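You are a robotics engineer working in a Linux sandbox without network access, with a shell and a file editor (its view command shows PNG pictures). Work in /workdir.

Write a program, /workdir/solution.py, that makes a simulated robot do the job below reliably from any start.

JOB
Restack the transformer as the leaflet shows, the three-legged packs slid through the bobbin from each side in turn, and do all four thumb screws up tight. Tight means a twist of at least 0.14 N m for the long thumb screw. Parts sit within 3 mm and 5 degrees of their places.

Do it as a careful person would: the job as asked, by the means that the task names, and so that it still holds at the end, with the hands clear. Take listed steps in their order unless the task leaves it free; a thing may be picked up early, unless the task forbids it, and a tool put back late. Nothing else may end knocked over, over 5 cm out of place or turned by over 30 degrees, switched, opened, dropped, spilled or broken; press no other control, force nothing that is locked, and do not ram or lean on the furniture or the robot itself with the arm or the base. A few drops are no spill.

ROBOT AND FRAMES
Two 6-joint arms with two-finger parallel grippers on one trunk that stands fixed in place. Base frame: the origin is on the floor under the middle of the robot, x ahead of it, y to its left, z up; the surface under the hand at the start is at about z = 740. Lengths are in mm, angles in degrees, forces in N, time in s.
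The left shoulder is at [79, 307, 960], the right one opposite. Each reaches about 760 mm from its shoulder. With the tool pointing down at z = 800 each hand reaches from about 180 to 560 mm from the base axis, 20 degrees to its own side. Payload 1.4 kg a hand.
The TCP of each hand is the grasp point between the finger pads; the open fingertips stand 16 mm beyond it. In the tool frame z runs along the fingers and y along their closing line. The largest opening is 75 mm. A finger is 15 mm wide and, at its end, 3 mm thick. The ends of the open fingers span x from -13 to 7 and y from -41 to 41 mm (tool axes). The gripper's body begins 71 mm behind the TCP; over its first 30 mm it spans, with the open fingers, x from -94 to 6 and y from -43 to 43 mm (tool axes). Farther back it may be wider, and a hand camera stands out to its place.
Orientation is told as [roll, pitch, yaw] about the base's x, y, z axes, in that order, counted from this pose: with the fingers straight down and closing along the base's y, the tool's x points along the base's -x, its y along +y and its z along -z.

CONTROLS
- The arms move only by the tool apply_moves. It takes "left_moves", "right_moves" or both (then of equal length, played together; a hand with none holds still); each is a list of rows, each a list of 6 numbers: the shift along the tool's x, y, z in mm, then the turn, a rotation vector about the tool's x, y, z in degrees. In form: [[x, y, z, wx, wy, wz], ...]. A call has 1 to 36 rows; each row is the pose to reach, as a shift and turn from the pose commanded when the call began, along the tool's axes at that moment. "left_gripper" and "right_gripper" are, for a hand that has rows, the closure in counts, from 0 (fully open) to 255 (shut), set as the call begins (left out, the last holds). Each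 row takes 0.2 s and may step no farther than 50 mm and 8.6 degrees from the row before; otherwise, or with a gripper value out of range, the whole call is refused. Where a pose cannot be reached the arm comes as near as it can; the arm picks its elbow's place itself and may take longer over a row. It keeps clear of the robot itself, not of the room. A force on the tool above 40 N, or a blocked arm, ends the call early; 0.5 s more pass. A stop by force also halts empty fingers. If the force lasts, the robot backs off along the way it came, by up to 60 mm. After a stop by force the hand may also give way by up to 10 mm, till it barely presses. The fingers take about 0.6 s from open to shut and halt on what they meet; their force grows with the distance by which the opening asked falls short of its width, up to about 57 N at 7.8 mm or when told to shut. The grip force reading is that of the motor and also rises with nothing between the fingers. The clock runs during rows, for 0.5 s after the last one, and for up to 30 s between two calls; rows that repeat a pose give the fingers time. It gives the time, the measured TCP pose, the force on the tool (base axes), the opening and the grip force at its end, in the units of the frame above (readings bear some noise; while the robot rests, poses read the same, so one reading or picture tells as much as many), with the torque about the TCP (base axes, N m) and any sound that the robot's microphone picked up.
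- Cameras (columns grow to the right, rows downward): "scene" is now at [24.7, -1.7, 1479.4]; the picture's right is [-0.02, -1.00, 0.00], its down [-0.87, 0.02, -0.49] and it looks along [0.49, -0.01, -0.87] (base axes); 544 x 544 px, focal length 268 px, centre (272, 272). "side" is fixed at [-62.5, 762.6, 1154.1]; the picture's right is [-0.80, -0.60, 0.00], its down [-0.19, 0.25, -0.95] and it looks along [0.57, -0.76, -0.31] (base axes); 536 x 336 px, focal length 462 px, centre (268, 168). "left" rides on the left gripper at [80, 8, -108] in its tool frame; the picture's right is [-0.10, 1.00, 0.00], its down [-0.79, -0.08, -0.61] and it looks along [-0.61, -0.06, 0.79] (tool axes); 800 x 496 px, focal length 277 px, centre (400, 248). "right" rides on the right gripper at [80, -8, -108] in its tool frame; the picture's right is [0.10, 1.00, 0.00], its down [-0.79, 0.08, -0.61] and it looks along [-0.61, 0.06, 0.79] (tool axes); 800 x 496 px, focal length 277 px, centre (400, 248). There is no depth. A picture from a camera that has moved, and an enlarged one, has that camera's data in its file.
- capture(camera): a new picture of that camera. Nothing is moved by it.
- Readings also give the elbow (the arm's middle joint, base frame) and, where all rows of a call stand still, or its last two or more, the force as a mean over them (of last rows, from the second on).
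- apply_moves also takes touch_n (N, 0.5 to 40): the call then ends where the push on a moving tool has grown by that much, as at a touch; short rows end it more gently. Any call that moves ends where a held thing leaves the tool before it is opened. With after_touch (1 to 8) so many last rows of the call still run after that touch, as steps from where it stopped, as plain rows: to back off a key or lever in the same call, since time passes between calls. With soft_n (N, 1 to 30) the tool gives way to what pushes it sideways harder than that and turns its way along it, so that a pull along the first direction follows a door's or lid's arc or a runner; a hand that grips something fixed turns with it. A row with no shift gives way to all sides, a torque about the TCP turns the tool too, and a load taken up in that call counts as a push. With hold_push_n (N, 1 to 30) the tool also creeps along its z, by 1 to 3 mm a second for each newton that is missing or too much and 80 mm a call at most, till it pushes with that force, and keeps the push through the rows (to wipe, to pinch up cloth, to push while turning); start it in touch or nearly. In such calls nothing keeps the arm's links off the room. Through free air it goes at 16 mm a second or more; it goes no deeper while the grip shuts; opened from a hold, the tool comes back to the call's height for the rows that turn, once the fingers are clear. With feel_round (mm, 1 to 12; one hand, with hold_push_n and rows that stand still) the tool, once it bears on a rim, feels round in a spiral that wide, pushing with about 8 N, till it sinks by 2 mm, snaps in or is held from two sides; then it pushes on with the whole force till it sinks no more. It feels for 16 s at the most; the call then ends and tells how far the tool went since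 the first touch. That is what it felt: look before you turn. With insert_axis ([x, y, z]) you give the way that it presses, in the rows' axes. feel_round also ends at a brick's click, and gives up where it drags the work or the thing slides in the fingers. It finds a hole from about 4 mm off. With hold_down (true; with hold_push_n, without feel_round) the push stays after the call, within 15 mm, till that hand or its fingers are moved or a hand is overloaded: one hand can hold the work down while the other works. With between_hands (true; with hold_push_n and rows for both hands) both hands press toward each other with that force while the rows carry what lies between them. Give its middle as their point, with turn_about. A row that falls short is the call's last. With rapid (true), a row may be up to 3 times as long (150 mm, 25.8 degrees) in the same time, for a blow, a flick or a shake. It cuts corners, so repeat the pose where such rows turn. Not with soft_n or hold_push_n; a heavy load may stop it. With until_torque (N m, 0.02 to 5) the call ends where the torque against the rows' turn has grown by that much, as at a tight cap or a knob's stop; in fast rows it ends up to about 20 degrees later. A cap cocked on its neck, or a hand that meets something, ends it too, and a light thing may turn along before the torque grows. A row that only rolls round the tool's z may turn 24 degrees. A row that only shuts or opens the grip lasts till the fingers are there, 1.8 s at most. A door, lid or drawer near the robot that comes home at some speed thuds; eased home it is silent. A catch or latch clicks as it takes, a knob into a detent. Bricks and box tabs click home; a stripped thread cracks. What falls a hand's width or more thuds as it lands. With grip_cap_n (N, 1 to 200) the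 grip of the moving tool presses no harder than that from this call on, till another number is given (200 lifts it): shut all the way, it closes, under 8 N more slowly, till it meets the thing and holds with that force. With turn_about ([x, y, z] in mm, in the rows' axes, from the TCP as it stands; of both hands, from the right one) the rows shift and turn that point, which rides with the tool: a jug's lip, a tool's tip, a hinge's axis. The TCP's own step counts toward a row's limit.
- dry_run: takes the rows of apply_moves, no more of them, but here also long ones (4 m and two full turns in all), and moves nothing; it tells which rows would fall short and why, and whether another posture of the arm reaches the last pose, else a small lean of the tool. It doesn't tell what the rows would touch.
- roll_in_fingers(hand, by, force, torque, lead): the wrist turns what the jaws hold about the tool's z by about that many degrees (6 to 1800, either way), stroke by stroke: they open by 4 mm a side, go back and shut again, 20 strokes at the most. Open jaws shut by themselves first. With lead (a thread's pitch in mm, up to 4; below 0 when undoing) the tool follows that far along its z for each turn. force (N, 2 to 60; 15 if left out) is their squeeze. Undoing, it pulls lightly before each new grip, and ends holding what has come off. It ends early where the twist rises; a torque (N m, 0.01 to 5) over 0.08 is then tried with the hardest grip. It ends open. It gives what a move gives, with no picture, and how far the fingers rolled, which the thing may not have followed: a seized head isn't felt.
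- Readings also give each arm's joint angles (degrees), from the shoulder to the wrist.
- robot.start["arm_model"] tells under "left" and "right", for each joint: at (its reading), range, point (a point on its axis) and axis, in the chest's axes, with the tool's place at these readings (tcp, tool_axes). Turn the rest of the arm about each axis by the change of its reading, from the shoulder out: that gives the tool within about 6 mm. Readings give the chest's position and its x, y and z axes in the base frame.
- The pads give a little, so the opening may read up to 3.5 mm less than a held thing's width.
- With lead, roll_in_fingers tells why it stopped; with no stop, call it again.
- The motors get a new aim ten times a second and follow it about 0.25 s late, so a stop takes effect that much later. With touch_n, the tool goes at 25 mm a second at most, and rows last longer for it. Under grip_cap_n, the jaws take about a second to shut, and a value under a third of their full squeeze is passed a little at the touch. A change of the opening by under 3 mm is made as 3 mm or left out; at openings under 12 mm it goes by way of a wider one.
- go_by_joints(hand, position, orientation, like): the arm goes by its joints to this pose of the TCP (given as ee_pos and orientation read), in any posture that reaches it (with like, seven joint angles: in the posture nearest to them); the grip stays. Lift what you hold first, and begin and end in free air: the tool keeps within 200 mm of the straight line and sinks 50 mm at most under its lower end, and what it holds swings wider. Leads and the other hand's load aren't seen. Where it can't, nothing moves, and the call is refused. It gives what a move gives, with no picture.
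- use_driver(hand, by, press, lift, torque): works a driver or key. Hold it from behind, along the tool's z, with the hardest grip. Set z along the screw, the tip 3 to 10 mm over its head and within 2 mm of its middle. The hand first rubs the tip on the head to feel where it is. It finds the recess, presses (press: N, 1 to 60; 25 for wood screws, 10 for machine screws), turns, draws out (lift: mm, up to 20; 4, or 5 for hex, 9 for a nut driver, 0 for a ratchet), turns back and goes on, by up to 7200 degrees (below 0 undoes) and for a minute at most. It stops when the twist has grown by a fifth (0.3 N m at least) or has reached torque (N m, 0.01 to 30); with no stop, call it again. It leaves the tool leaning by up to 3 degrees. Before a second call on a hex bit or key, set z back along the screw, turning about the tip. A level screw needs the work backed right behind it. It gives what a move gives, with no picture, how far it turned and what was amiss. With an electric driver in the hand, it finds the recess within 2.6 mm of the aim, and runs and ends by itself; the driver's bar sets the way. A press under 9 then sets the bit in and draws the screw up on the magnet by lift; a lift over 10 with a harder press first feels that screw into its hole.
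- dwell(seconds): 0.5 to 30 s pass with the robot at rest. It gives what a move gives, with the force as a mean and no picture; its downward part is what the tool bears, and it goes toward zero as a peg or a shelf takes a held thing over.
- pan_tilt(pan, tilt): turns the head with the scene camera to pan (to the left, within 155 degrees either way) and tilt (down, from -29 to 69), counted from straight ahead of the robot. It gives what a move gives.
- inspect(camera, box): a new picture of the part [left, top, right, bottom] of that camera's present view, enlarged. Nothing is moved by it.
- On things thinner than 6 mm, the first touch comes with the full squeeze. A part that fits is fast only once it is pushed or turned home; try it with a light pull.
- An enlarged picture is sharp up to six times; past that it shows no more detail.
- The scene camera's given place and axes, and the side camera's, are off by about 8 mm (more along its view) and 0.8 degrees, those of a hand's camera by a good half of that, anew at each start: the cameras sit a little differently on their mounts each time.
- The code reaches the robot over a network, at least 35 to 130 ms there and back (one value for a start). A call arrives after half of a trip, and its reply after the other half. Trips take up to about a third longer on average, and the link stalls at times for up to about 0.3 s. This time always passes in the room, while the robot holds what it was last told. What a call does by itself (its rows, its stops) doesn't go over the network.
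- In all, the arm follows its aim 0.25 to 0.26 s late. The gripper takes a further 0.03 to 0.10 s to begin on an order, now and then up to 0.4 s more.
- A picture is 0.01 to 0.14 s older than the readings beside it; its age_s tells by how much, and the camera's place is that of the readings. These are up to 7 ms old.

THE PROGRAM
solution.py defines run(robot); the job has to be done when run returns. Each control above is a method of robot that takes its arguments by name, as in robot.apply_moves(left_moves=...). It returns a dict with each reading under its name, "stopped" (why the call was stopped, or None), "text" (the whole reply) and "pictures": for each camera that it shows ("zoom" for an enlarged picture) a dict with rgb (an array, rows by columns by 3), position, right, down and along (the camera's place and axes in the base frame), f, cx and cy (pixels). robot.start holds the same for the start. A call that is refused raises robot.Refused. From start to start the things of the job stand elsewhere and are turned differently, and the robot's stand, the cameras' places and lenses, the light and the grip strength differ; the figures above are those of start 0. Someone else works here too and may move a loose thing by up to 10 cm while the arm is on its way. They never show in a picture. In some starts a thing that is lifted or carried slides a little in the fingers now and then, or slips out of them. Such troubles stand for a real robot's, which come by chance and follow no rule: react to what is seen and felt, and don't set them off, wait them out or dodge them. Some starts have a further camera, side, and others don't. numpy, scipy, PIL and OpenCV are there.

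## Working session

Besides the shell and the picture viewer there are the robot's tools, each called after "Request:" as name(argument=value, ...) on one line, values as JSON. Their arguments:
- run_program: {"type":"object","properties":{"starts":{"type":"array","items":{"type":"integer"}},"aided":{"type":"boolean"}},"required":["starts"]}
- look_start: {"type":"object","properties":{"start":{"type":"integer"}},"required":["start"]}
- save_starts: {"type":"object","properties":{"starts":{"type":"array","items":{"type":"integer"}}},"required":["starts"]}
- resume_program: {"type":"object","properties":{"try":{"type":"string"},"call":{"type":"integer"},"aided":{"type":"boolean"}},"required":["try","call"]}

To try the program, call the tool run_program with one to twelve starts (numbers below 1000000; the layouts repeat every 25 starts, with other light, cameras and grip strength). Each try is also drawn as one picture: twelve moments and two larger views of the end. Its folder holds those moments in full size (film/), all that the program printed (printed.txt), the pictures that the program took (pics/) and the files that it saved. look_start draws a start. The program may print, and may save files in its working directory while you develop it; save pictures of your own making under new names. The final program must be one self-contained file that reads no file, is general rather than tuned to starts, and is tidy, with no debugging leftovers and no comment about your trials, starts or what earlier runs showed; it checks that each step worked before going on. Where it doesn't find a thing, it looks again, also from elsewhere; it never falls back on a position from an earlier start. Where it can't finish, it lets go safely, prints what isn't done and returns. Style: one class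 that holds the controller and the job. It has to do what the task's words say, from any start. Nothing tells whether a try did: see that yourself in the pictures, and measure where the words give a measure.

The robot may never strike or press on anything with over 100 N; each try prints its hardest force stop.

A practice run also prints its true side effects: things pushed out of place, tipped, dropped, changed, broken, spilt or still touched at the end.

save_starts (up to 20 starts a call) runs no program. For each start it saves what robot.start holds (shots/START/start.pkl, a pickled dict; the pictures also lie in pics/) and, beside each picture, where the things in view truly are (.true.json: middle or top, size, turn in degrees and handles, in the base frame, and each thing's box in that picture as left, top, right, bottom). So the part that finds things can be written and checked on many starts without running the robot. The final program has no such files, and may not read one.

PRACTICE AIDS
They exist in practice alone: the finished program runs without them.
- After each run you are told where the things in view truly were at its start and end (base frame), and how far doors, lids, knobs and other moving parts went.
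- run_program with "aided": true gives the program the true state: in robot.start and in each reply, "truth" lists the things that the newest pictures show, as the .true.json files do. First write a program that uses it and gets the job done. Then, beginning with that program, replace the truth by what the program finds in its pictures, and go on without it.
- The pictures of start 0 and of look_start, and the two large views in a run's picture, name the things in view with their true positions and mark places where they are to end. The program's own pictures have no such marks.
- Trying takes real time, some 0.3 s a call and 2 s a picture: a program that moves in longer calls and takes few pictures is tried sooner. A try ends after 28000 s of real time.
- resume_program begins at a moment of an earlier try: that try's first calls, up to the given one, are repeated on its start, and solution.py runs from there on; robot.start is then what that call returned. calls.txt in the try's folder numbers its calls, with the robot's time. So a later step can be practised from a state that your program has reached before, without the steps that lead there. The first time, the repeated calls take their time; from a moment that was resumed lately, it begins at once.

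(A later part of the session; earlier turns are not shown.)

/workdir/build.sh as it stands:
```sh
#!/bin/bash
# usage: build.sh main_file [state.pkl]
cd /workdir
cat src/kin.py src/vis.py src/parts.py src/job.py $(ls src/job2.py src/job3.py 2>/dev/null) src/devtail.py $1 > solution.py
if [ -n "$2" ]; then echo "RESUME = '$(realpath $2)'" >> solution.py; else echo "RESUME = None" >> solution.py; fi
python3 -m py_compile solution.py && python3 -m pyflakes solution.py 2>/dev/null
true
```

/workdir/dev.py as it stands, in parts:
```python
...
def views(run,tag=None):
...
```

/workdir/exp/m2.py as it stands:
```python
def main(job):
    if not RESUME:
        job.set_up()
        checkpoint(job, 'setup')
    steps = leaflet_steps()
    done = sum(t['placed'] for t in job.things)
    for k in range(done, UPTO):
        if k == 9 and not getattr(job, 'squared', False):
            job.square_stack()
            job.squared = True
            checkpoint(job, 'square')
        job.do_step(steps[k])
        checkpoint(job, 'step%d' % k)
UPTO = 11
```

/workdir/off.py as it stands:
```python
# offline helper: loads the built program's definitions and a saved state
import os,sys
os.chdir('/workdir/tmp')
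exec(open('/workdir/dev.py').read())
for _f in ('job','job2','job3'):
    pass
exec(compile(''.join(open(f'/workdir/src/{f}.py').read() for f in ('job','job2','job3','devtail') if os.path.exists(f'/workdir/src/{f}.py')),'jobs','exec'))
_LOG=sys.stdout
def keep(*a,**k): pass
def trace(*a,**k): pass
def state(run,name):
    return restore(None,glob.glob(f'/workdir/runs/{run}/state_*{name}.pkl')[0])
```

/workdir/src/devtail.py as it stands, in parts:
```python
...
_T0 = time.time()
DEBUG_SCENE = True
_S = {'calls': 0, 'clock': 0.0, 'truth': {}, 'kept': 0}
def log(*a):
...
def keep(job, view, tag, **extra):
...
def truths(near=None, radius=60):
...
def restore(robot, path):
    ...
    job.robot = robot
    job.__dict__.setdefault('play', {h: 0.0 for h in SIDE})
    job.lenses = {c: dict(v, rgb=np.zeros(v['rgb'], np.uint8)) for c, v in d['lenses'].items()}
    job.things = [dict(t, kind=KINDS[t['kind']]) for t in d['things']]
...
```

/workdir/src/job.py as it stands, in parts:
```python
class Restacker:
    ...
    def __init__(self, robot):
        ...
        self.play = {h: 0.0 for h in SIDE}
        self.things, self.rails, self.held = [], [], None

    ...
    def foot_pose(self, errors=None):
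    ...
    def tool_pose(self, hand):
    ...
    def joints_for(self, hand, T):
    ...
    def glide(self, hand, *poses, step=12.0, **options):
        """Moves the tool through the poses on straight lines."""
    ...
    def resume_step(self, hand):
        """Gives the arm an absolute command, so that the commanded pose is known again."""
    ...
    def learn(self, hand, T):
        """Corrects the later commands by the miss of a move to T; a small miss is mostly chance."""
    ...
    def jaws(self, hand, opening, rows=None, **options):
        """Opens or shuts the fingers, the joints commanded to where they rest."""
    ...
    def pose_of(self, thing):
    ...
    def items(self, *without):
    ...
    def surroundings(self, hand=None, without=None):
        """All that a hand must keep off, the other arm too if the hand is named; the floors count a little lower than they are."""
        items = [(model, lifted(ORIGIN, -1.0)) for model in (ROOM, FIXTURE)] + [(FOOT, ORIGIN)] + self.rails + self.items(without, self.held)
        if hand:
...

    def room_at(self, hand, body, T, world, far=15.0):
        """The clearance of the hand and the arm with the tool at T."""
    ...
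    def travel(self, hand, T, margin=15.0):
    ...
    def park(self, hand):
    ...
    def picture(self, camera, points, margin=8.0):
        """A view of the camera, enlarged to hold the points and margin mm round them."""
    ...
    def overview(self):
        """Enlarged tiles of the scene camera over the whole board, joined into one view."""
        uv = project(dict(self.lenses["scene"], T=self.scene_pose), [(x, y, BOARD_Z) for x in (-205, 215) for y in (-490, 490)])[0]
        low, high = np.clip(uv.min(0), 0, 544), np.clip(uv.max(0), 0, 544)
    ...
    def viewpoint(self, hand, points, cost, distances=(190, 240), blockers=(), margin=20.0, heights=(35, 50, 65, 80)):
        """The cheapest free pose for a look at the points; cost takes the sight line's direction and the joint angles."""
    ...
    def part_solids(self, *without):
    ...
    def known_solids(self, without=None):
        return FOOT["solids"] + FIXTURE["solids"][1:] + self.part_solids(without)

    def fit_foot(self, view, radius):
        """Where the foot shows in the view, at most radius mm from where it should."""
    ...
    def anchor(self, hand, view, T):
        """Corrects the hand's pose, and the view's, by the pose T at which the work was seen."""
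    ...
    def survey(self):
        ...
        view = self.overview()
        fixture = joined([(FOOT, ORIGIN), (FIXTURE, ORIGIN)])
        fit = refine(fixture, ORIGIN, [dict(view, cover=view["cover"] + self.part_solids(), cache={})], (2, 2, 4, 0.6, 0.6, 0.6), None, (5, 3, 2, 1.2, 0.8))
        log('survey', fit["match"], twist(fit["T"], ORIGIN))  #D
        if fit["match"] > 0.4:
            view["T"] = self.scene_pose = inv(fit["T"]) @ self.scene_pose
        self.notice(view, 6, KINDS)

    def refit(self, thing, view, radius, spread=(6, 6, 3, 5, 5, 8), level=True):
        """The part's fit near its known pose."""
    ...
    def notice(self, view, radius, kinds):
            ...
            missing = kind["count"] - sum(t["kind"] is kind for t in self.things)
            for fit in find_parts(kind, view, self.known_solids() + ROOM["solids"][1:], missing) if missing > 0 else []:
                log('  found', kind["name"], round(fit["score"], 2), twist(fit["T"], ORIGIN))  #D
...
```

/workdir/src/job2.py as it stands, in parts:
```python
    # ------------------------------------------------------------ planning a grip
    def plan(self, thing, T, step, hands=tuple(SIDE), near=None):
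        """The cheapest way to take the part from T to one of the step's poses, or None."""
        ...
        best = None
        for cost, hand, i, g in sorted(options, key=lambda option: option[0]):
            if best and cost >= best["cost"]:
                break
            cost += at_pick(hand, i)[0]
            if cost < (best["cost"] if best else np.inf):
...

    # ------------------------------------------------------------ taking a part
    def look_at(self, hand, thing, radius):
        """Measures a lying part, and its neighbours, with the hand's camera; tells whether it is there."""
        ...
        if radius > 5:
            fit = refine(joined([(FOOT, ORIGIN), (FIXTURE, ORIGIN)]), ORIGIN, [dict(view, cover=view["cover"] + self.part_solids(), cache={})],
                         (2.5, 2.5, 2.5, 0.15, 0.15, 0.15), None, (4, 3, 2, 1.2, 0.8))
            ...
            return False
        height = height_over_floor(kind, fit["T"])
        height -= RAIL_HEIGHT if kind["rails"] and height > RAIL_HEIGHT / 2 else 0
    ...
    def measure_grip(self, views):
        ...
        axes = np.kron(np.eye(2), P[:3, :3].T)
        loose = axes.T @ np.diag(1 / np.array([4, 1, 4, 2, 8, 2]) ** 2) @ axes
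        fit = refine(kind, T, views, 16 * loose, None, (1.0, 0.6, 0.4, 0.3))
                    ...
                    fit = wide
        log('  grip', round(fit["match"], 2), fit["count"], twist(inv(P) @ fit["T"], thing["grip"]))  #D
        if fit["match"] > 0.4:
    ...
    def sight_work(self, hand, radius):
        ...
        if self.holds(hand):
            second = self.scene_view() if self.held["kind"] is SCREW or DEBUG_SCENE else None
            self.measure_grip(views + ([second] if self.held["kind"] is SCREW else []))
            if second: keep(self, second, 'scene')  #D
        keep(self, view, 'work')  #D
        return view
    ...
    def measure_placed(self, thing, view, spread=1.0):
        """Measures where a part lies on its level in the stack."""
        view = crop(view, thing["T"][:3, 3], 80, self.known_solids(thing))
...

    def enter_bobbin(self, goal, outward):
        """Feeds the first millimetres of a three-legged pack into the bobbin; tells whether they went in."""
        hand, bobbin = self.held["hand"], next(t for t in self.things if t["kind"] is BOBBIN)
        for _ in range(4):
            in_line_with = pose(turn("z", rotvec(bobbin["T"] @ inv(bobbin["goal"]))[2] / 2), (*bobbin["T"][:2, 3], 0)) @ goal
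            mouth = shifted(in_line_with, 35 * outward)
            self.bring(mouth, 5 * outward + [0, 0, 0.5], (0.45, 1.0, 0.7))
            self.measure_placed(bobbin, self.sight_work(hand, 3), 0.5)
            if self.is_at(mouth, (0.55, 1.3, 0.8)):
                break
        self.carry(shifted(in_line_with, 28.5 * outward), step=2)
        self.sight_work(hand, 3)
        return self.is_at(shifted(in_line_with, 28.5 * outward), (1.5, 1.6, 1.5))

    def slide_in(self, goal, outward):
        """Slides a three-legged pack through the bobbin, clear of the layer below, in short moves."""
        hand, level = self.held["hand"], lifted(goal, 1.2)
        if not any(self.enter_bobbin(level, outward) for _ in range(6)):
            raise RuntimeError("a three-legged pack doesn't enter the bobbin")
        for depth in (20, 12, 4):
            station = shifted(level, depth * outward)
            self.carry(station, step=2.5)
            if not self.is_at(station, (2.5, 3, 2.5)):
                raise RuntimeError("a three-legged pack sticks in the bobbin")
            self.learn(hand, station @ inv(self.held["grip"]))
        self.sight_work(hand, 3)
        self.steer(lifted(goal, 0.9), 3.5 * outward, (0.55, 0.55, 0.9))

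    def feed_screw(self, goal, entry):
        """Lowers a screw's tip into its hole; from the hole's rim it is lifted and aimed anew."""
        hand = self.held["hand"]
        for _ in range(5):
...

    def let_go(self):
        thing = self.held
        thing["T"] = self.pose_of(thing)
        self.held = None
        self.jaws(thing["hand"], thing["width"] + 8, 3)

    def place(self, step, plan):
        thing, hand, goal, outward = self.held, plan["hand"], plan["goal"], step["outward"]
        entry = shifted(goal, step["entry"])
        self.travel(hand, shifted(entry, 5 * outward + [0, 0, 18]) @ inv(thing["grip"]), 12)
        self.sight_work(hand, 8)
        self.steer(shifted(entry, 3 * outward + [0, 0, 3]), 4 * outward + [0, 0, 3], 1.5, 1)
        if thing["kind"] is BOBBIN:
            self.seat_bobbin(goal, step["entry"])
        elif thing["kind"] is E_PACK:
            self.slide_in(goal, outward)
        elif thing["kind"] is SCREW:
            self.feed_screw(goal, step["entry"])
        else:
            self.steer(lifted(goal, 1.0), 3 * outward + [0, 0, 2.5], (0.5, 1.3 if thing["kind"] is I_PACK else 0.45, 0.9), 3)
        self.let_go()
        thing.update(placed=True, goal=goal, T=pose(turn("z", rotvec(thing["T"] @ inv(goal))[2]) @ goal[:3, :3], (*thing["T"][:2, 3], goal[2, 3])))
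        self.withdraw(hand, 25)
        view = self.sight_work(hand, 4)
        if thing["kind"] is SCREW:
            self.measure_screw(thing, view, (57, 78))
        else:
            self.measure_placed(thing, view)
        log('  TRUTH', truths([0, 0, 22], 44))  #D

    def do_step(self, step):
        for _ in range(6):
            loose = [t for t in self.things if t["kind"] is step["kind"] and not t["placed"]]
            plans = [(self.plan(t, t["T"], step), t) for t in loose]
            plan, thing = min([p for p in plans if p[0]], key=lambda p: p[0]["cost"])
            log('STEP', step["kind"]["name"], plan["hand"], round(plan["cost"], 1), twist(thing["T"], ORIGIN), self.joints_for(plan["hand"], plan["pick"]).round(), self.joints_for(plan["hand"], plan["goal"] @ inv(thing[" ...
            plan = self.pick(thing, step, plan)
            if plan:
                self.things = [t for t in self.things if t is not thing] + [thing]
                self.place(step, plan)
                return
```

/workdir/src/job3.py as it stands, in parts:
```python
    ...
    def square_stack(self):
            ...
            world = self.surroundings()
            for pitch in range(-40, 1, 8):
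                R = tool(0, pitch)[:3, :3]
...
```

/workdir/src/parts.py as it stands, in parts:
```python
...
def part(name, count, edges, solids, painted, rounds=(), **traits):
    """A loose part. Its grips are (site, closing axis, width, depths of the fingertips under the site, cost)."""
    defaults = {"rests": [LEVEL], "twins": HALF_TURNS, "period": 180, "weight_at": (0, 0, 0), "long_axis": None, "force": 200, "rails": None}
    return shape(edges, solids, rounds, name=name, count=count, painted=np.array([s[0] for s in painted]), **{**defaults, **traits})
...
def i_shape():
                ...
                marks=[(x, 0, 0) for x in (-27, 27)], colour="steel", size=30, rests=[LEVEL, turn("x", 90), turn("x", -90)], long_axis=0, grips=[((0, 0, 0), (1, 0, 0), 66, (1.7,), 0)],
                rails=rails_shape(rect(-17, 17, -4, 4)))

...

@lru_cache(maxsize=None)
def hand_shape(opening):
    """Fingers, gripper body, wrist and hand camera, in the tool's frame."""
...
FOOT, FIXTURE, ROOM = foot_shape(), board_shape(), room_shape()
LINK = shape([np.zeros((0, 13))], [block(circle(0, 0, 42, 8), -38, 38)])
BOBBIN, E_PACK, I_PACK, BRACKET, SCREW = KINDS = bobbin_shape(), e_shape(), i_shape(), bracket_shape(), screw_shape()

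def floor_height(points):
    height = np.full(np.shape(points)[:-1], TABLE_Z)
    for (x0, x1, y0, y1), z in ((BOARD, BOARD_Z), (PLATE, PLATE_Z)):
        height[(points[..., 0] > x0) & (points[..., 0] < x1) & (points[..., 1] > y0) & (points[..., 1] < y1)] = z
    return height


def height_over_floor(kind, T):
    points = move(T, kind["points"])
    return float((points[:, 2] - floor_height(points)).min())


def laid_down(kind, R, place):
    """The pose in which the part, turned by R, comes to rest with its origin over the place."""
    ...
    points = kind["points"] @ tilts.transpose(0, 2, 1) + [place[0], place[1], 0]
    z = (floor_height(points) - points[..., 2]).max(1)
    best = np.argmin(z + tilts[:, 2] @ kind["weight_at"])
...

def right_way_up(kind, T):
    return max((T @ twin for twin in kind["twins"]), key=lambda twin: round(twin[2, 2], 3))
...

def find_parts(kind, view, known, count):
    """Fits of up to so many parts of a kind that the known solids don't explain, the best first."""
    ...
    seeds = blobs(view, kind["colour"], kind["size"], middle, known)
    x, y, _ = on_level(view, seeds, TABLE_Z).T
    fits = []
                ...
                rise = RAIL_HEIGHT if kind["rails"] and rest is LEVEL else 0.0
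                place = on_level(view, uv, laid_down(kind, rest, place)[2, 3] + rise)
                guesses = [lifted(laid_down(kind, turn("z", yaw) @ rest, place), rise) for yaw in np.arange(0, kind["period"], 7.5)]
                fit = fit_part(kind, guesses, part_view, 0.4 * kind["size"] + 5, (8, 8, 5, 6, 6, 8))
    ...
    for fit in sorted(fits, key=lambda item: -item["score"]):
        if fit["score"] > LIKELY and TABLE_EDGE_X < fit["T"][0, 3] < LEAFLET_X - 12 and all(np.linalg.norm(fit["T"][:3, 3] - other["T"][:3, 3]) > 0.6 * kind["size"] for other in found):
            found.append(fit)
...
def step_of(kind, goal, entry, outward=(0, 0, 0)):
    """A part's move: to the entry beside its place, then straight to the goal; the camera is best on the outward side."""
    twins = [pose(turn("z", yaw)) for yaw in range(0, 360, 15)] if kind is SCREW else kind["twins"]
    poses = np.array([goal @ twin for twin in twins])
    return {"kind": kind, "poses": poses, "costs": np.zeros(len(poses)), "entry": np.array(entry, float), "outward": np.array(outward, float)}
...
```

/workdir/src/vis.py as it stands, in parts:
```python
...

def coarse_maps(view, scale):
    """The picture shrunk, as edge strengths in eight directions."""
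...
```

View /workdir/runs/017_start0/film.png

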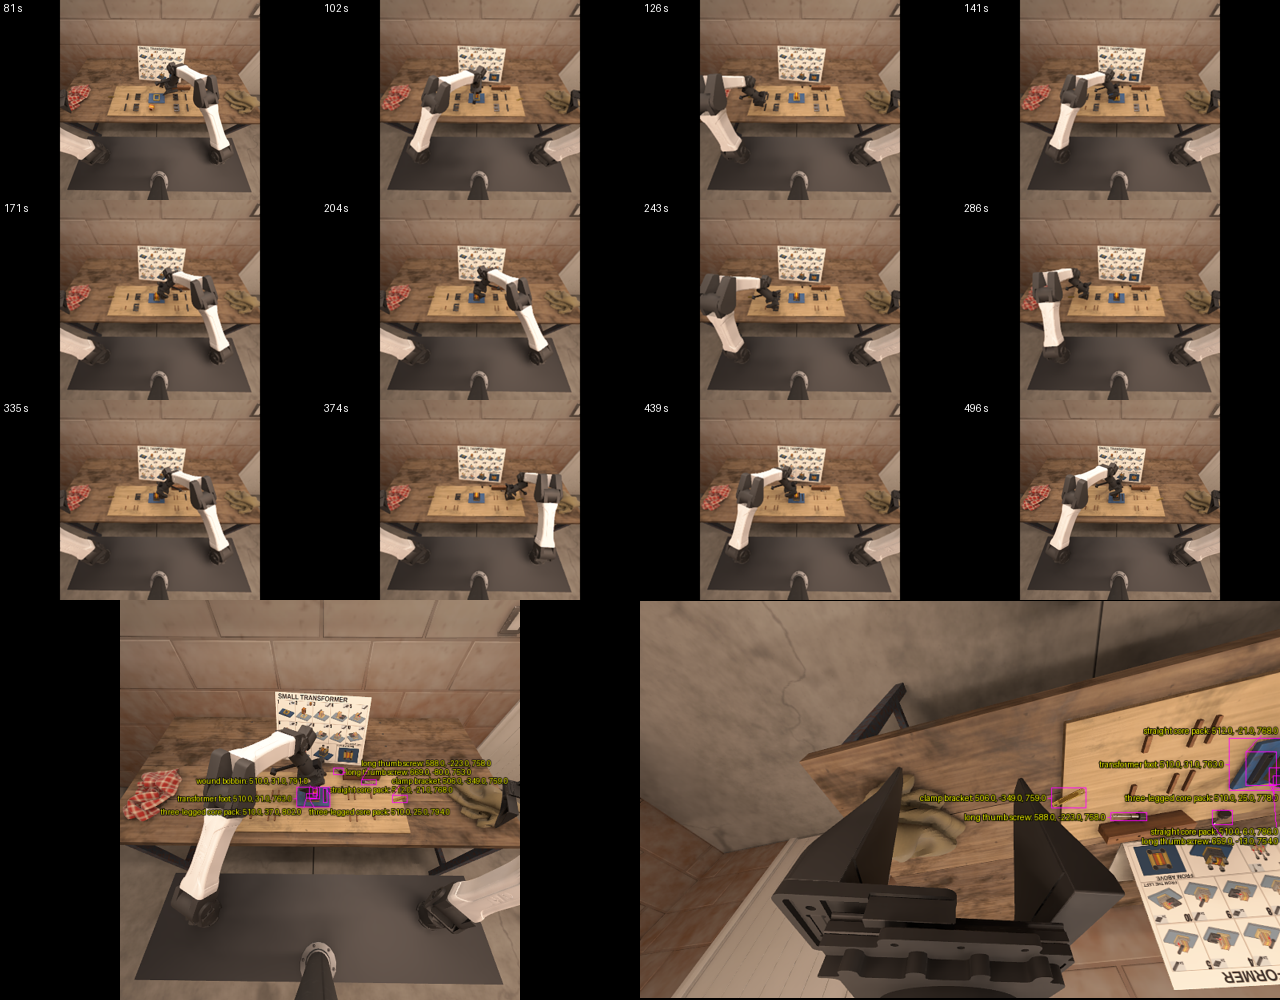

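```bash
cd /workdir && cp -r src tmp/src_v1 && python3 - <<'EOF'
import re
p='src/job2.py'; s=open(p).read()

# ---- planning
old=s[s.index('    def plan(self'):s.index('        @lru_cache(maxsize=None)\n        def at_pick')]
new='''    def place_costs(self, hand, places, step):
        """The cost of each tool pose (step's poses by grips) for letting go; without end where the arm doesn't reach."""
        at_goal, at_entry = self.joints_for(hand, places), self.joints_for(hand, shifted(places, step["entry"] + [0, 0, 10]))
        costs = strain(at_goal) + step["costs"][:, None] - 0.7 * places[..., :3, 0] @ step["outward"]
        costs += 0.6 * (1 + places[..., 2, 2]) + np.abs(at_goal[..., 4] - 90) / 60
        return np.where(np.minimum(reserve(at_goal), reserve(at_entry)) > 4, costs, np.inf)

    def plan(self, thing, T, step, hands=tuple(SIDE), near=None):
        """The cheapest way to take the part from T to one of the step's poses, or None."""
        picks, widths, costs = grip_options(thing["kind"], T)
        goals, world, options = step["poses"], self.surroundings(without=thing), []
        if near is not None:
            costs = costs + [np.linalg.norm(twist(P, near)) / 25 for P in picks]
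        for hand in hands if len(picks) and len(goals) else ():
            q = self.joints_for(hand, picks)
            able = np.flatnonzero(np.minimum(reserve(q), reserve(self.joints_for(hand, shifted(picks, 40 * way_out(picks)))) + 3) > 4)
            total = (costs + strain(q))[able] + self.place_costs(hand, goals[:, None] @ (inv(T) @ picks[able]), step) - SIDE[hand] * T[1, 3] / 800
            options += [(total[g, i], hand, able[i], g) for g, i in np.argwhere(np.isfinite(total))]

'''
s=s.replace(old,new)
s=s.replace('''        for cost, hand, i, g in sorted(options, key=lambda option: option[0]):
            if best and cost >= best["cost"]:
                break
''','''        for cost, hand, i, g in sorted(options, key=lambda option: option[0]):
            if best and cost >= best["cost"] - 0.3:
                break
''')
s=s.replace('''    # ------------------------------------------------------------ taking a part
''','''    def goal_for(self, step):
        """The step's cheapest pose for the part as it is held, or None."""
        hand, world = self.held["hand"], self.surroundings()
        places = step["poses"] @ inv(self.held["grip"])
        costs = self.place_costs(hand, places[:, None], step)[:, 0]
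        for g in np.argsort(costs)[:np.isfinite(costs).sum()]:
            if self.room_to_place(hand, places[g], self.held["width"], step, world) > 0.5:
                return step["poses"][g]
        return None

    def free_spots(self, thing):
        """Clear places on the board within easy reach, one for each hand."""
        taken = bulk([(FOOT, ORIGIN), (RACK_SHAPE, self.board)] + self.rails + self.items(thing))["points"][:, :2]
        spots = move(self.board, [(x, y, 0) for x in range(-125, 106, 15) for y in range(-345, 346, 15)])[:, :2]
        room = np.array([np.linalg.norm(taken - spot, axis=1).min() for spot in spots])
        middles = [move(inv(self.foot_pose()), [380, 60 * SIDE[hand], TABLE_HEIGHT])[:2] for hand in SIDE]
        return [spots[np.argmin(np.linalg.norm(spots - middle, axis=1) + 12 * np.maximum(58 - room, 0))] for middle in middles]

    def step_aside(self, thing, rests, then=None):
        """A move that lays the part on the board; each pose is priced by the move that is to follow from there."""
        kind, poses, costs = thing["kind"], [], []
        for spot in self.free_spots(thing):
            for R in [turn("z", yaw) @ rest for rest in rests for yaw in range(0, kind["period"], 30)]:
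                T = laid_down(kind, R, spot, self.board)
                plan = self.plan(thing, T, then) if then else {"cost": 0.0}
                if plan:
                    poses += [T @ twin for twin in twins_of(kind)]
                    costs += [plan["cost"]] * len(twins_of(kind))
        return {"kind": kind, "poses": np.array(poses), "costs": np.array(costs), "entry": np.array([0, 0, 14.0]), "outward": np.zeros(3)}

    def choose(self, step):
        """The part to take next, its move and the plan for that: the step itself, or else a move aside that makes the step easy."""
        kind = step["kind"]
        if not self.loose(kind):
            self.search_for(kind)
        options, aside = [], step
        for rests in (None, kind["rests"][:1], kind["rests"]):
            if rests:
                aside = self.step_aside(self.loose(kind)[0], rests, aside)
            plans = [(t, aside, self.plan(t, t["T"], aside)) for t in self.loose(kind)]
            options += [(plan["cost"] + (move_ is not step) + t.get("failures", 0), t, move_, plan) for t, move_, plan in plans if plan]
            log('  options', [round(o[0], 1) for o in options])  #D
            if options and (rests or min(option[0] for option in options) < 6):
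                return min(options, key=lambda option: option[0])[1:]
        raise RuntimeError("no hand can take a %s" % kind["name"])

    def loose(self, kind):
        return [t for t in self.things if t["kind"] is kind and not t["placed"]]

    def search_for(self, kind):
        """Looks for a missing part, with the scene camera and then with the hands' cameras."""
        self.survey()
        for spot in [(150, -220), (110, 0), (0, 0), (120, 220), (0, -380), (0, 380), (-130, -150), (-130, 150), (0, -200), (0, 200)]:
            if self.loose(kind):
                return
            points = move(self.board, [(spot[0] + x, spot[1] + y, BOARD_Z + 2) for x in (-20, 0, 20) for y in (-60, 0, 60)])
            hand = "left" if move(self.foot_pose(), points[4])[1] > 0 else "right"
            T = self.viewpoint(hand, points, lambda direction, q: strain(q) + 3 * direction[2], (190, 240), self.known_solids(), 30, (50, 65, 80, 90))
            if T is not None:
                self.park(OTHER[hand])
                self.travel(hand, T, 25)
                self.notice(self.picture(hand, points, 70), 10, [kind])
        if not self.loose(kind):
            raise RuntimeError("a %s is nowhere to be seen" % kind["name"])

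    # ------------------------------------------------------------ taking a part
''')

# ---- grip
old=s[s.index('        loose = axes.T @'):s.index("        log('  grip'")]
new='''        loose = axes.T @ np.diag(1 / np.array([4, 1, 4, 2, kind["pivot"], 2]) ** 2) @ axes
        fit = refine(kind, T, views, 16 * loose, None, (1.0, 0.6, 0.4, 0.3))
        if fit["match"] < 0.9 * thing["match"] or not thing["match"]:
            angles = range(-18, 19, 6) if kind["pivot"] > 2 else (0,)
            pivots = [P @ pose(None, PAD) @ pose(turn("y", angle)) @ pose(None, -PAD) @ thing["grip"] for angle in angles]
            need = evidence(fit) + (0.06 if thing["match"] else -0.02) * fit["count"]
            for start in [T] + search(kind, pivots, views[0], 9):
                wide = refine(kind, start, views, loose, None, (2.5, 1.6, 1.0, 0.6, 0.4, 0.3))
                if evidence(wide) > need:
                    fit, need = wide, evidence(wide)
'''
s=s.replace(old,new)
s=s.replace('''            second = self.scene_view() if self.held["kind"] is SCREW or DEBUG_SCENE else None
            self.measure_grip(views + ([second] if self.held["kind"] is SCREW else []))
            if second: keep(self, second, 'scene')  #D
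''','''            if self.held["kind"] is SCREW:
                views.append(self.scene_view())
                keep(self, views[1], 'scene')  #D
            self.measure_grip(views)
''')

# ---- placing
old=s[s.index('    def enter_bobbin'):s.index('    def feed_screw')]
new='''    def enter_bobbin(self, goal, outward):
        """Feeds the first millimetres of a three-legged pack into the bobbin, swaying till its legs pass the flange."""
        self.steer(shifted(goal, 35 * outward), 5 * outward + [0, 0, 0.5], (0.9, 1.6, 0.75), 3)
        sways = ((32.4, 0), (31.7, 1.4), (31, -1.4), (30.3, 1.4), (29.6, -1.4), (29, 0), (28, 0))
        self.carry(*[shifted(goal, depth * outward + [x, 0, 0]) for depth, x in sways], step=1.5)
        self.sight_work(self.held["hand"], 3)
        return self.is_at(shifted(goal, 28 * outward), (1.8, 2.2, 1.6))

    def slide_in(self, goal, outward):
        """Slides a three-legged pack through the bobbin, clear of the layer below, in short moves."""
        hand, level = self.held["hand"], lifted(goal, 1.2)
        if not any(self.enter_bobbin(level, outward) for _ in range(5)):
            raise RuntimeError("a three-legged pack doesn't enter the bobbin")
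        for depth in (20, 12, 4):
            station = shifted(level, depth * outward)
            self.carry(station, step=2.5)
            if not self.is_at(station, (2.5, 3.5, 2.5)):
                raise RuntimeError("a three-legged pack sticks in the bobbin")
            self.learn(hand, station @ inv(self.held["grip"]))
        self.sight_work(hand, 3)
        if not self.steer(lifted(goal, 0.9), 3.5 * outward, (0.7, 0.8, 1.0), 2) and not self.is_at(goal, (1.5, 2.5, 2.5)):
            raise RuntimeError("a three-legged pack doesn't go all the way in")

    def lay_on_stack(self, goal, outward):
        """Brings a straight pack or a bracket over its place and then up to the bobbin's flange."""
        near = shifted(goal, 0.6 * outward + [0, 0, 1.0])
        if not self.steer(near, 3 * outward + [0, 0, 2.5], (0.55, 1.0, 0.9), 3) and not self.is_at(near, (1.0, 2.0, 1.5)):
            raise RuntimeError("a %s doesn't come to its place" % self.held["kind"]["name"])
        self.carry(shifted(goal, -1.2 * outward + [0, 0, 0.8]), step=0.7)

'''
s=s.replace(old,new)
old=s[s.index('    def let_go'):]
new='''    def let_go(self):
        thing = self.held
        thing["T"] = self.pose_of(thing)
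        self.held, self.retreat = None, None
        self.jaws(thing["hand"], thing["width"] + 8, 3)
        self.withdraw(thing["hand"], 25)

    def place(self, step, goal):
        """Puts the held part in its place; tells whether it is seen there afterwards."""
        thing, hand, outward = self.held, self.held["hand"], step["outward"]
        entry = shifted(goal, step["entry"])
        self.travel(hand, shifted(entry, 5 * outward + [0, 0, 18]) @ inv(thing["grip"]), 12)
        self.sight_work(hand, 8)
        self.steer(shifted(entry, 3 * outward + [0, 0, 3]), 4 * outward + [0, 0, 3], 2.0, 1)
        self.retreat = shifted(entry, 4 * outward) @ inv(thing["grip"])
        if thing["kind"] is BOBBIN:
            self.seat_bobbin(goal, step["entry"])
        elif thing["kind"] is E_PACK:
            self.slide_in(goal, outward)
        elif thing["kind"] is SCREW:
            self.feed_screw(goal, step["entry"])
        else:
            self.lay_on_stack(goal, outward)
        self.let_go()
        thing.update(placed=True, goal=goal, T=pose(turn("z", rotvec(thing["T"] @ inv(goal))[2]) @ goal[:3, :3], (*thing["T"][:2, 3], goal[2, 3])))
        view = self.sight_work(hand, 4)
        seen = self.measure_screw(thing, view, (57, 78)) if thing["kind"] is SCREW else self.measure_placed(thing, view)
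        log('  TRUTH', truths([0, 0, 22], 44))  #D
        if thing["kind"] in (I_PACK, BRACKET):
            thing["placed"] = seen and (np.abs(twist(thing["T"], goal)[[0, 1, 5]]) < (1.5, 2.6, 3.5)).all()
        return thing["placed"]

    def lay_down(self, goal):
        """Lays the held part on the board."""
        thing, hand = self.held, self.held["hand"]
        self.travel(hand, lifted(goal, 22) @ inv(thing["grip"]), 12)
        view = self.picture(hand, np.vstack([FOOT["points"], move(self.pose_of(thing), thing["kind"]["points"])]), 10)
        fit = self.fit_foot(view, 8)
        if fit["match"] > 0.5:
            self.anchor(hand, view, fit["T"])
        self.measure_grip([view])
        self.bring(lifted(goal, 8), (0, 0, 6), 1.5, 2)
        self.carry(lifted(goal, 0.5), step=2.5)
        self.let_go()

    def recover(self):
        """After a mishap: backs the hands off, lays down what is still held and looks round anew."""
        thing = self.held
        if thing:
            hand = thing["hand"]
            self.resume_step(hand)
            self.jaws(hand, 0, 2)
            if not self.has_width(hand, thing["width"]):
                self.things, self.held = [t for t in self.things if t is not thing], None
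                self.jaws(hand, thing["width"] + 8, 3)
            elif self.retreat is not None:
                self.glide(hand, self.retreat, step=3)
        self.retreat = None
        for hand in SIDE:
            if self.tool_pose(hand)[2, 3] < 110:
                self.withdraw(hand)
        if self.held:
            hand = thing["hand"]
            thing["match"] = 0.0
            self.measure_grip([self.picture(hand, move(self.pose_of(thing), thing["kind"]["points"]), 15)])
            goal = self.goal_for(self.step_aside(thing, thing["kind"]["rests"]))
            if goal is None:
                raise RuntimeError("there is no place to lay a %s down" % thing["kind"]["name"])
            self.lay_down(goal)
        self.survey()

    def do_step(self, step):
        """Puts a part of the step's kind in its place, anew after a mishap."""
        mishap = False
        for _ in range(14):
            try:
                if mishap:
                    self.recover()
                mishap = False
                thing, move_, plan = self.choose(step)
                log('STEP' if move_ is step else 'ASIDE', step["kind"]["name"], plan["hand"], round(plan["cost"], 1), twist(thing["T"], ORIGIN), self.joints_for(plan["hand"], plan["pick"]).round(), self.joints_for(plan["hand"], plan["goal"] @ inv(thing["T"]) @ plan["pick"]).round())  #D
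                plan = self.pick(thing, move_, plan)
                if plan and move_ is not step:
                    self.lay_down(plan["goal"])
                elif plan and self.place(step, plan["goal"]):
                    return
            except RuntimeError as trouble:
                log('TROUBLE', trouble, truths())  #D
                mishap = True
        raise RuntimeError("a %s could not be put in its place" % step["kind"]["name"])
'''
s=s.replace(old,new)
s=s.replace('''        """Measures where a part lies on its level in the stack."""''','''        """Measures where a part lies on its level in the stack; tells whether it shows there."""''')
s=s.replace('''        if fit["match"] > 0.4:
            thing["T"] = fit["T"]

    def is_at''','''        if fit["match"] > 0.35:
            thing["T"] = fit["T"]
        return fit["match"] > 0.35

    def is_at''')
s=s.replace('''refine(joined([(FOOT, ORIGIN), (FIXTURE, ORIGIN)]), ORIGIN''','''refine(joined([(FOOT, ORIGIN), (FIXTURE, self.board)]), ORIGIN''')
s=s.replace('height_over_floor(kind, fit["T"])','height_over_floor(kind, fit["T"], self.board)')
open(p,'w').write(s)

p='src/parts.py'; s=open(p).read()
s=s.replace('"force": 200, "rails": None}','"force": 200, "rails": None, "pivot": 8.0}')
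s=s.replace('rails=rails_shape(rect(-17, 17, -4, 4)))','rails=rails_shape(rect(-17, 17, -4, 4)), pivot=0.6)')
s=s.replace('''def floor_height(points):
    height = np.full(np.shape(points)[:-1], TABLE_Z)
    for (x0, x1, y0, y1), z in ((BOARD, BOARD_Z), (PLATE, PLATE_Z)):
        height[(points[..., 0] > x0) & (points[..., 0] < x1) & (points[..., 1] > y0) & (points[..., 1] < y1)] = z
    return height


def height_over_floor(kind, T):
    points = move(T, kind["points"])
    return float((points[:, 2] - floor_height(points)).min())


def laid_down(kind, R, place):''','''def floor_height(points, board):
    """The height of the table, the board (which lies at that pose) or the foot's plate under the points."""
    height = np.full(np.shape(points)[:-1], TABLE_Z)
    for (x0, x1, y0, y1), z, P in ((BOARD, BOARD_Z, move(inv(board), points)), (PLATE, PLATE_Z, points)):
        height[(P[..., 0] > x0) & (P[..., 0] < x1) & (P[..., 1] > y0) & (P[..., 1] < y1)] = z
    return height


def height_over_floor(kind, T, board):
    points = move(T, kind["points"])
    return float((points[:, 2] - floor_height(points, board)).min())


def laid_down(kind, R, place, board):''')
s=s.replace('z = (floor_height(points) - points[..., 2]).max(1)','z = (floor_height(points, board) - points[..., 2]).max(1)')
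s=s.replace('def find_parts(kind, view, known, count):','def find_parts(kind, view, known, count, board):')
s=s.replace('x, y, _ = on_level(view, seeds, TABLE_Z).T','x, y, _ = move(inv(board), on_level(view, seeds, TABLE_Z)).T')
s=s.replace('laid_down(kind, rest, place)','laid_down(kind, rest, place, board)').replace('laid_down(kind, turn("z", yaw) @ rest, place)','laid_down(kind, turn("z", yaw) @ rest, place, board)')
s=s.replace('TABLE_EDGE_X < fit["T"][0, 3] < LEAFLET_X - 12','TABLE_EDGE_X < (inv(board) @ fit["T"])[0, 3] < LEAFLET_X - 12')
s=s.replace('''def right_way_up(kind, T):''','''def twins_of(kind):
    """The turns after which a part looks and serves the same."""
    return [pose(turn("z", yaw)) for yaw in range(0, 360, 15)] if kind is SCREW else kind["twins"]


def right_way_up(kind, T):''')
s=s.replace('''    twins = [pose(turn("z", yaw)) for yaw in range(0, 360, 15)] if kind is SCREW else kind["twins"]
    poses = np.array([goal @ twin for twin in twins])''','''    poses = np.array([goal @ twin for twin in twins_of(kind)])''')
s=s.replace('''LINK = shape(''','''RACK_SHAPE = shape([prism(rect(*RACK), BOARD_Z, 18.5, gap=8)], FIXTURE["solids"][1:])
LINK = shape(''')
open(p,'w').write(s)

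p='src/vis.py'; s=open(p).read()
s=s.replace('''def coarse_maps(view, scale):''','''def evidence(fit):
    """How many more of a fit's samples lie on edges than would by chance."""
    return (fit["match"] - 0.25) * fit["count"]


def coarse_maps(view, scale):''')
open(p,'w').write(s)

p='src/job.py'; s=open(p).read()
s=s.replace('self.things, self.rails, self.held = [], [], None','self.things, self.rails, self.board = [], [], ORIGIN\n        self.held, self.retreat = None, None')
s=s.replace('[(model, lifted(ORIGIN, -1.0)) for model in (ROOM, FIXTURE)]','[(model, lifted(self.board, -1.0)) for model in (ROOM, FIXTURE)]')
s=s.replace('FOOT["solids"] + FIXTURE["solids"][1:] + self.part_solids(without)','FOOT["solids"] + moved_solids(self.board, RACK_SHAPE["solids"]) + self.part_solids(without)')
s=s.replace('joined([(FOOT, ORIGIN), (FIXTURE, ORIGIN)])','joined([(FOOT, ORIGIN), (FIXTURE, self.board)])')
s=s.replace('find_parts(kind, view, self.known_solids() + ROOM["solids"][1:], missing)','find_parts(kind, view, self.known_solids() + moved_solids(self.board, ROOM["solids"][1:]), missing, self.board)')
s=s.replace('[(x, y, BOARD_Z) for x in (-205, 215) for y in (-490, 490)])[0]','move(self.board, [(x, y, BOARD_Z) for x in (-205, 215) for y in (-490, 490)]))[0]')
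open(p,'w').write(s)

p='src/job3.py'; s=open(p).read()
s=s.replace('''        if fit["match"] > 0.4:
            thing["T"] = fit["T"]

    def head_grip''','''        if fit["match"] > 0.4:
            thing["T"] = fit["T"]
        return fit["match"] > 0.4

    def head_grip''')
open(p,'w').write(s)

p='src/devtail.py'; s=open(p).read()
s=s.replace("    job.__dict__.setdefault('play', {h: 0.0 for h in SIDE})\n","    job.__dict__.setdefault('board', ORIGIN)\n    job.__dict__.setdefault('retreat', None)\n").replace("DEBUG_SCENE = True\n","")
open(p,'w').write(s)
EOF
grep -n "kind\"\] in (" src/*.py; cat t24.py
```

```text
src/job2.py:366:        if thing["kind"] in (I_PACK, BRACKET):
exec(open('/workdir/off.py').read())
job=state('016_start0','step4')
steps=leaflet_steps()
for k in range(5,15):
    step=steps[k]; t0=time.time()
    loose=[t for t in job.things if t['kind'] is step['kind'] and not t['placed']]
    plans=[(job.plan(t,t['T'],step),t) for t in loose]
    print(k,step['kind']['name'],[None if p is None else (p['hand'],round(p['cost'],1)) for p,t in plans],round(time.time()-t0,1))
    ok=[p for p in plans if p[0]]
    if not ok: continue
    p,t=min(ok,key=lambda p:p[0]['cost'])
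    G=p['goal']@inv(t['T'])@p['pick']
    print('    ',t['T'][:3,3],job.joints_for(p['hand'],p['pick']).round(),job.joints_for(p['hand'],G).round(),'z axis',G[:3,2],'x',G[:3,0])
    t.update(placed=True,goal=p['goal'],T=p['goal'] if step['kind'] is not SCREW else pose(None,(*p['goal'][:2,3],60)))
for t in job.things:
    if t['kind'] is SCREW and t['placed']:
        t0=time.time(); print(t['goal'][:2,3],job.plan_strokes(t),round(time.time()-t0,1))
```

```bash
cd /workdir && sed -i 's/if thing\["kind"\] in (I_PACK, BRACKET):/if thing["kind"] is I_PACK or thing["kind"] is BRACKET:/' src/job2.py && cat > t24.py <<'EOF'
exec(open('/workdir/off.py').read())
job=state('017_start0','step6')
steps=leaflet_steps()
for k in range(7,15):
    step=steps[k]; t0=time.time()
    if not job.loose(step['kind']): break
    if k==9:
        for hand in SIDE:
            world = job.surroundings()
            for pitch in range(-48, 1, 8):
                R = tool(0, pitch)[:3, :3]
                T = pose(R, [0, 0, -4 - ((FINGERTIP - PAD) @ R.T)[:, 2].min()] - R @ PAD)
                q = job.joints_for(hand, np.array([T, lifted(T, 55)]))
                print(hand,pitch,reserve(q).min().round(1),job.room_at(hand, hand_bulk(70), T, world, 6))
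    t,mv,p=job.choose(step)
    print(k,step['kind']['name'],mv is step,p['hand'],round(p['cost'],1),round(time.time()-t0,1))
    G=p['goal']@inv(t['T'])@p['pick']
    print('    ',t['T'][:3,3],job.joints_for(p['hand'],p['pick']).round(),job.joints_for(p['hand'],G).round(),'z axis',G[:3,2],'x',G[:3,0],p['goal'][:3,3])
    if mv is not step:
        t['T']=p['goal']; t,mv,p=job.choose(step)
        G=p['goal']@inv(t['T'])@p['pick']
        print('  then',mv is step,p['hand'],round(p['cost'],1),job.joints_for(p['hand'],p['pick']).round(),job.joints_for(p['hand'],G).round(),'z axis',G[:3,2])
    t.update(placed=True,goal=p['goal'],T=p['goal'] if step['kind'] is not SCREW else pose(None,(*p['goal'][:2,3],60)))
EOF
python3 t24.py
```

```text
[   0 c 274 t 363 cpu   0]   options [np.float64(2.4)]
7 straight pack True right 2.4 0.1
     [  10.47 -255.57  -11.76] [ -2.  54.  75.  52.  46. -91.] [ 27.  55.  65.  40.  54. -55.] z axis [-0.    0.64 -0.77] x [-0.   -0.77 -0.64] [  0. -22.  28.]
[   0 c 274 t 363 cpu   0]   options [np.float64(2.1)]
8 three-legged pack True left 2.1 0.1
     [  7.91 166.68 -12.7 ] [ -8.  53.  73.  51. 115.  80.] [-27.  57.  56.  55. 112.  59.] z axis [ 0.   -0.44 -0.9 ] x [-0.    0.9  -0.44] [ 0.   5.5 28. ]
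left -48 36.7 5.776317370449123
left -40 31.7 5.777350384158346
left -32 25.9 5.786609791883109
left -24 18.7 5.803915369784477
left -16 8.5 5.8289302844734046
left -8 -12.5 5.861167649089509
left 0 -37.5 5.899999999999999
right -48 30.4 5.776317370449123
right -40 25.0 5.777350384158346
right -32 18.1 5.786609791883109
right -24 8.3 5.803915369784477
right -16 -11.5 5.8289302844734046
right -8 -34.4 5.861167649089509
right 0 -58.1 5.899999999999999
[   0 c 274 t 363 cpu   1]   options [np.float64(1.4)]
9 bracket True left 1.4 0.3
     [ 18.99 409.98 -27.01] [ 18.  57.  67.  50.  81. -65.] [-30.  49.  70.  41.  77. -29.] z axis [ 0.4   0.   -0.92] x [-0.92 -0.   -0.4 ] [ 0.  21.7 32. ]
[   0 c 274 t 363 cpu   1]   options [np.float64(1.2)]
10 bracket True right 1.2 0.1
     [  -2.03 -378.39  -21.48] [  0.  40. 100.  24. 119.  67.] [ 37.  47.  75.  29. 108.  34.] z axis [ 0.56 -0.   -0.83] x [-0.83  0.   -0.56] [  0.  -21.7  32. ]
[   1 c 274 t 363 cpu   1]   options [np.float64(4.5), np.float64(2.9), np.float64(7.9)]
11 thumb screw True right 2.9 0.6
     [124.25 -50.29 -12.73] [27. 68. 54. 17. 97. 12.] [  46.   64.   44.   62.  120. -104.] z axis [ 0.46 -0.27 -0.85] x [ 0.73 -0.42  0.53] [ 27.5 -22.   76. ]
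[   1 c 274 t 363 cpu   2]   options [np.float64(4.4), np.float64(8.0)]
12 thumb screw True right 4.4 0.7
     [ 139.07 -126.4   -12.4 ] [ 16.  74.  37.  37.  76. -18.] [ 24.  61.  54.  58.  52. 103.] z axis [-0.16  0.58 -0.8 ] x [-0.21  0.77  0.6 ] [-27.5  22.   76. ]
[   2 c 274 t 363 cpu   3]   options [np.float64(9.3)]
[   7 c 274 t 363 cpu   8]   options [np.float64(9.3), np.float64(7.6)]
13 thumb screw False right 6.6 5.8
     [  82.69 -226.95  -13.05] [  6.  54.  76.  30.  66. -74.] [ 46.  44.  92.  22.  82. -11.] z axis [ 0.18  0.34 -0.92] x [-0.47 -0.8  -0.38] [-125.     30.    -12.92]
[   7 c 274 t 363 cpu   8]   options [np.float64(1.0)]
  then True left 1.0 [-25.  45.  95.  43. 103. -86.] [-27.  34. 122. -45.  92.  -1.] z axis [ 0.81 -0.47 -0.34]
```

```bash
cd /workdir && sed -i 's/^UPTO = 11/UPTO = 15/' exp/m2.py && sed -i 's/for pitch in range(-40, 1, 8):/for pitch in range(-48, 1, 8):/' src/job3.py && ./build.sh exp/m2.py runs/017_start0/state_0274_step6.pkl
```

```text
(no output)
```

Request:
resume_program(try="017_start0", call=274, aided=true)

```text
start 0: the program ran to its end; ended at 1740 s after 757 calls; force stops 0; side effects: none; picture: runs/018_start0/film.png
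truly, at the start (base frame, mm): wound bobbin middle [403.0, 68.0, 779.0], turned -15.0 degrees; straight core pack middle [415.0, 285.0, 763.0], turned -90.0 degrees; three-legged core pack middle [415.0, -135.0, 763.0], turned -90.0 degrees; straight core pack middle [415.0, -225.0, 763.0], turned -90.0 degrees; three-legged core pack middle [415.0, 195.0, 763.0], turned 90.0 degrees; straight core pack middle [520.0, 285.0, 763.0], turned -90.0 degrees; three-legged core pack middle [520.0, -135.0, 763.0], turned -90.0 degrees; straight core pack middle [520.0, -225.0, 763.0], turned -90.0 degrees; three-legged core pack middle [520.0, 195.0, 763.0], turned 90.0 degrees; clamp bracket middle [506.0, -349.0, 759.0], turned -158.0 degrees; clamp bracket middle [526.0, 440.0, 754.0], turned 172.0 degrees; long thumb screw middle [669.0, -81.0, 753.0], turned 0.0 degrees; long thumb screw middle [645.0, -159.0, 758.0], turned -40.0 degrees; long thumb screw middle [659.0, -13.0, 754.0], turned -26.0 degrees; long thumb screw middle [588.0, -223.0, 758.0], turned -163.0 degrees; transformer parts board middle [500.0, 30.0, 766.0], turned -90.0 degrees
truly, at the end (base frame, mm): wound bobbin middle [510.0, 30.0, 791.0], turned 90.0 degrees; straight core pack middle [510.0, 52.0, 778.0], turned -90.0 degrees; three-legged core pack middle [510.0, 25.0, 778.0], turned -90.0 degrees; straight core pack middle [510.0, 8.0, 786.0], turned -90.0 degrees; three-legged core pack middle [510.0, 35.0, 786.0], turned 90.0 degrees; straight core pack middle [511.0, 52.0, 794.0], turned -90.0 degrees; three-legged core pack middle [510.0, 24.0, 794.0], turned -90.0 degrees; straight core pack middle [510.0, 7.0, 802.0], turned -90.0 degrees; three-legged core pack middle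 [510.0, 35.0, 802.0], turned 90.0 degrees; clamp bracket middle [510.0, 54.0, 813.0], turned 90.0 degrees; clamp bracket middle [516.0, 73.0, 771.0], turned -95.0 degrees; long thumb screw middle [669.0, -81.0, 753.0], turned 0.0 degrees; long thumb screw middle [645.0, -159.0, 758.0], turned -40.0 degrees; long thumb screw middle [659.0, -13.0, 754.0], turned -26.0 degrees; long thumb screw middle [588.0, -223.0, 758.0], turned -163.0 degrees; transformer foot middle [510.0, 30.0, 763.0], turned -90.0 degrees
Traceback (most recent call last):
  File "solution.py", line 1825, in run
    main(job)
    ~~~~^^^^^
  File "solution.py", line 1840, in main
    job.do_step(steps[k])
    ~~~~~~~~~~~^^^^^^^^^^
  File "solution.py", line 1677, in do_step
    raise RuntimeError("a %s could not be put in its place" % step["kind"]["name"])
RuntimeError: a bracket could not be put in its place
```

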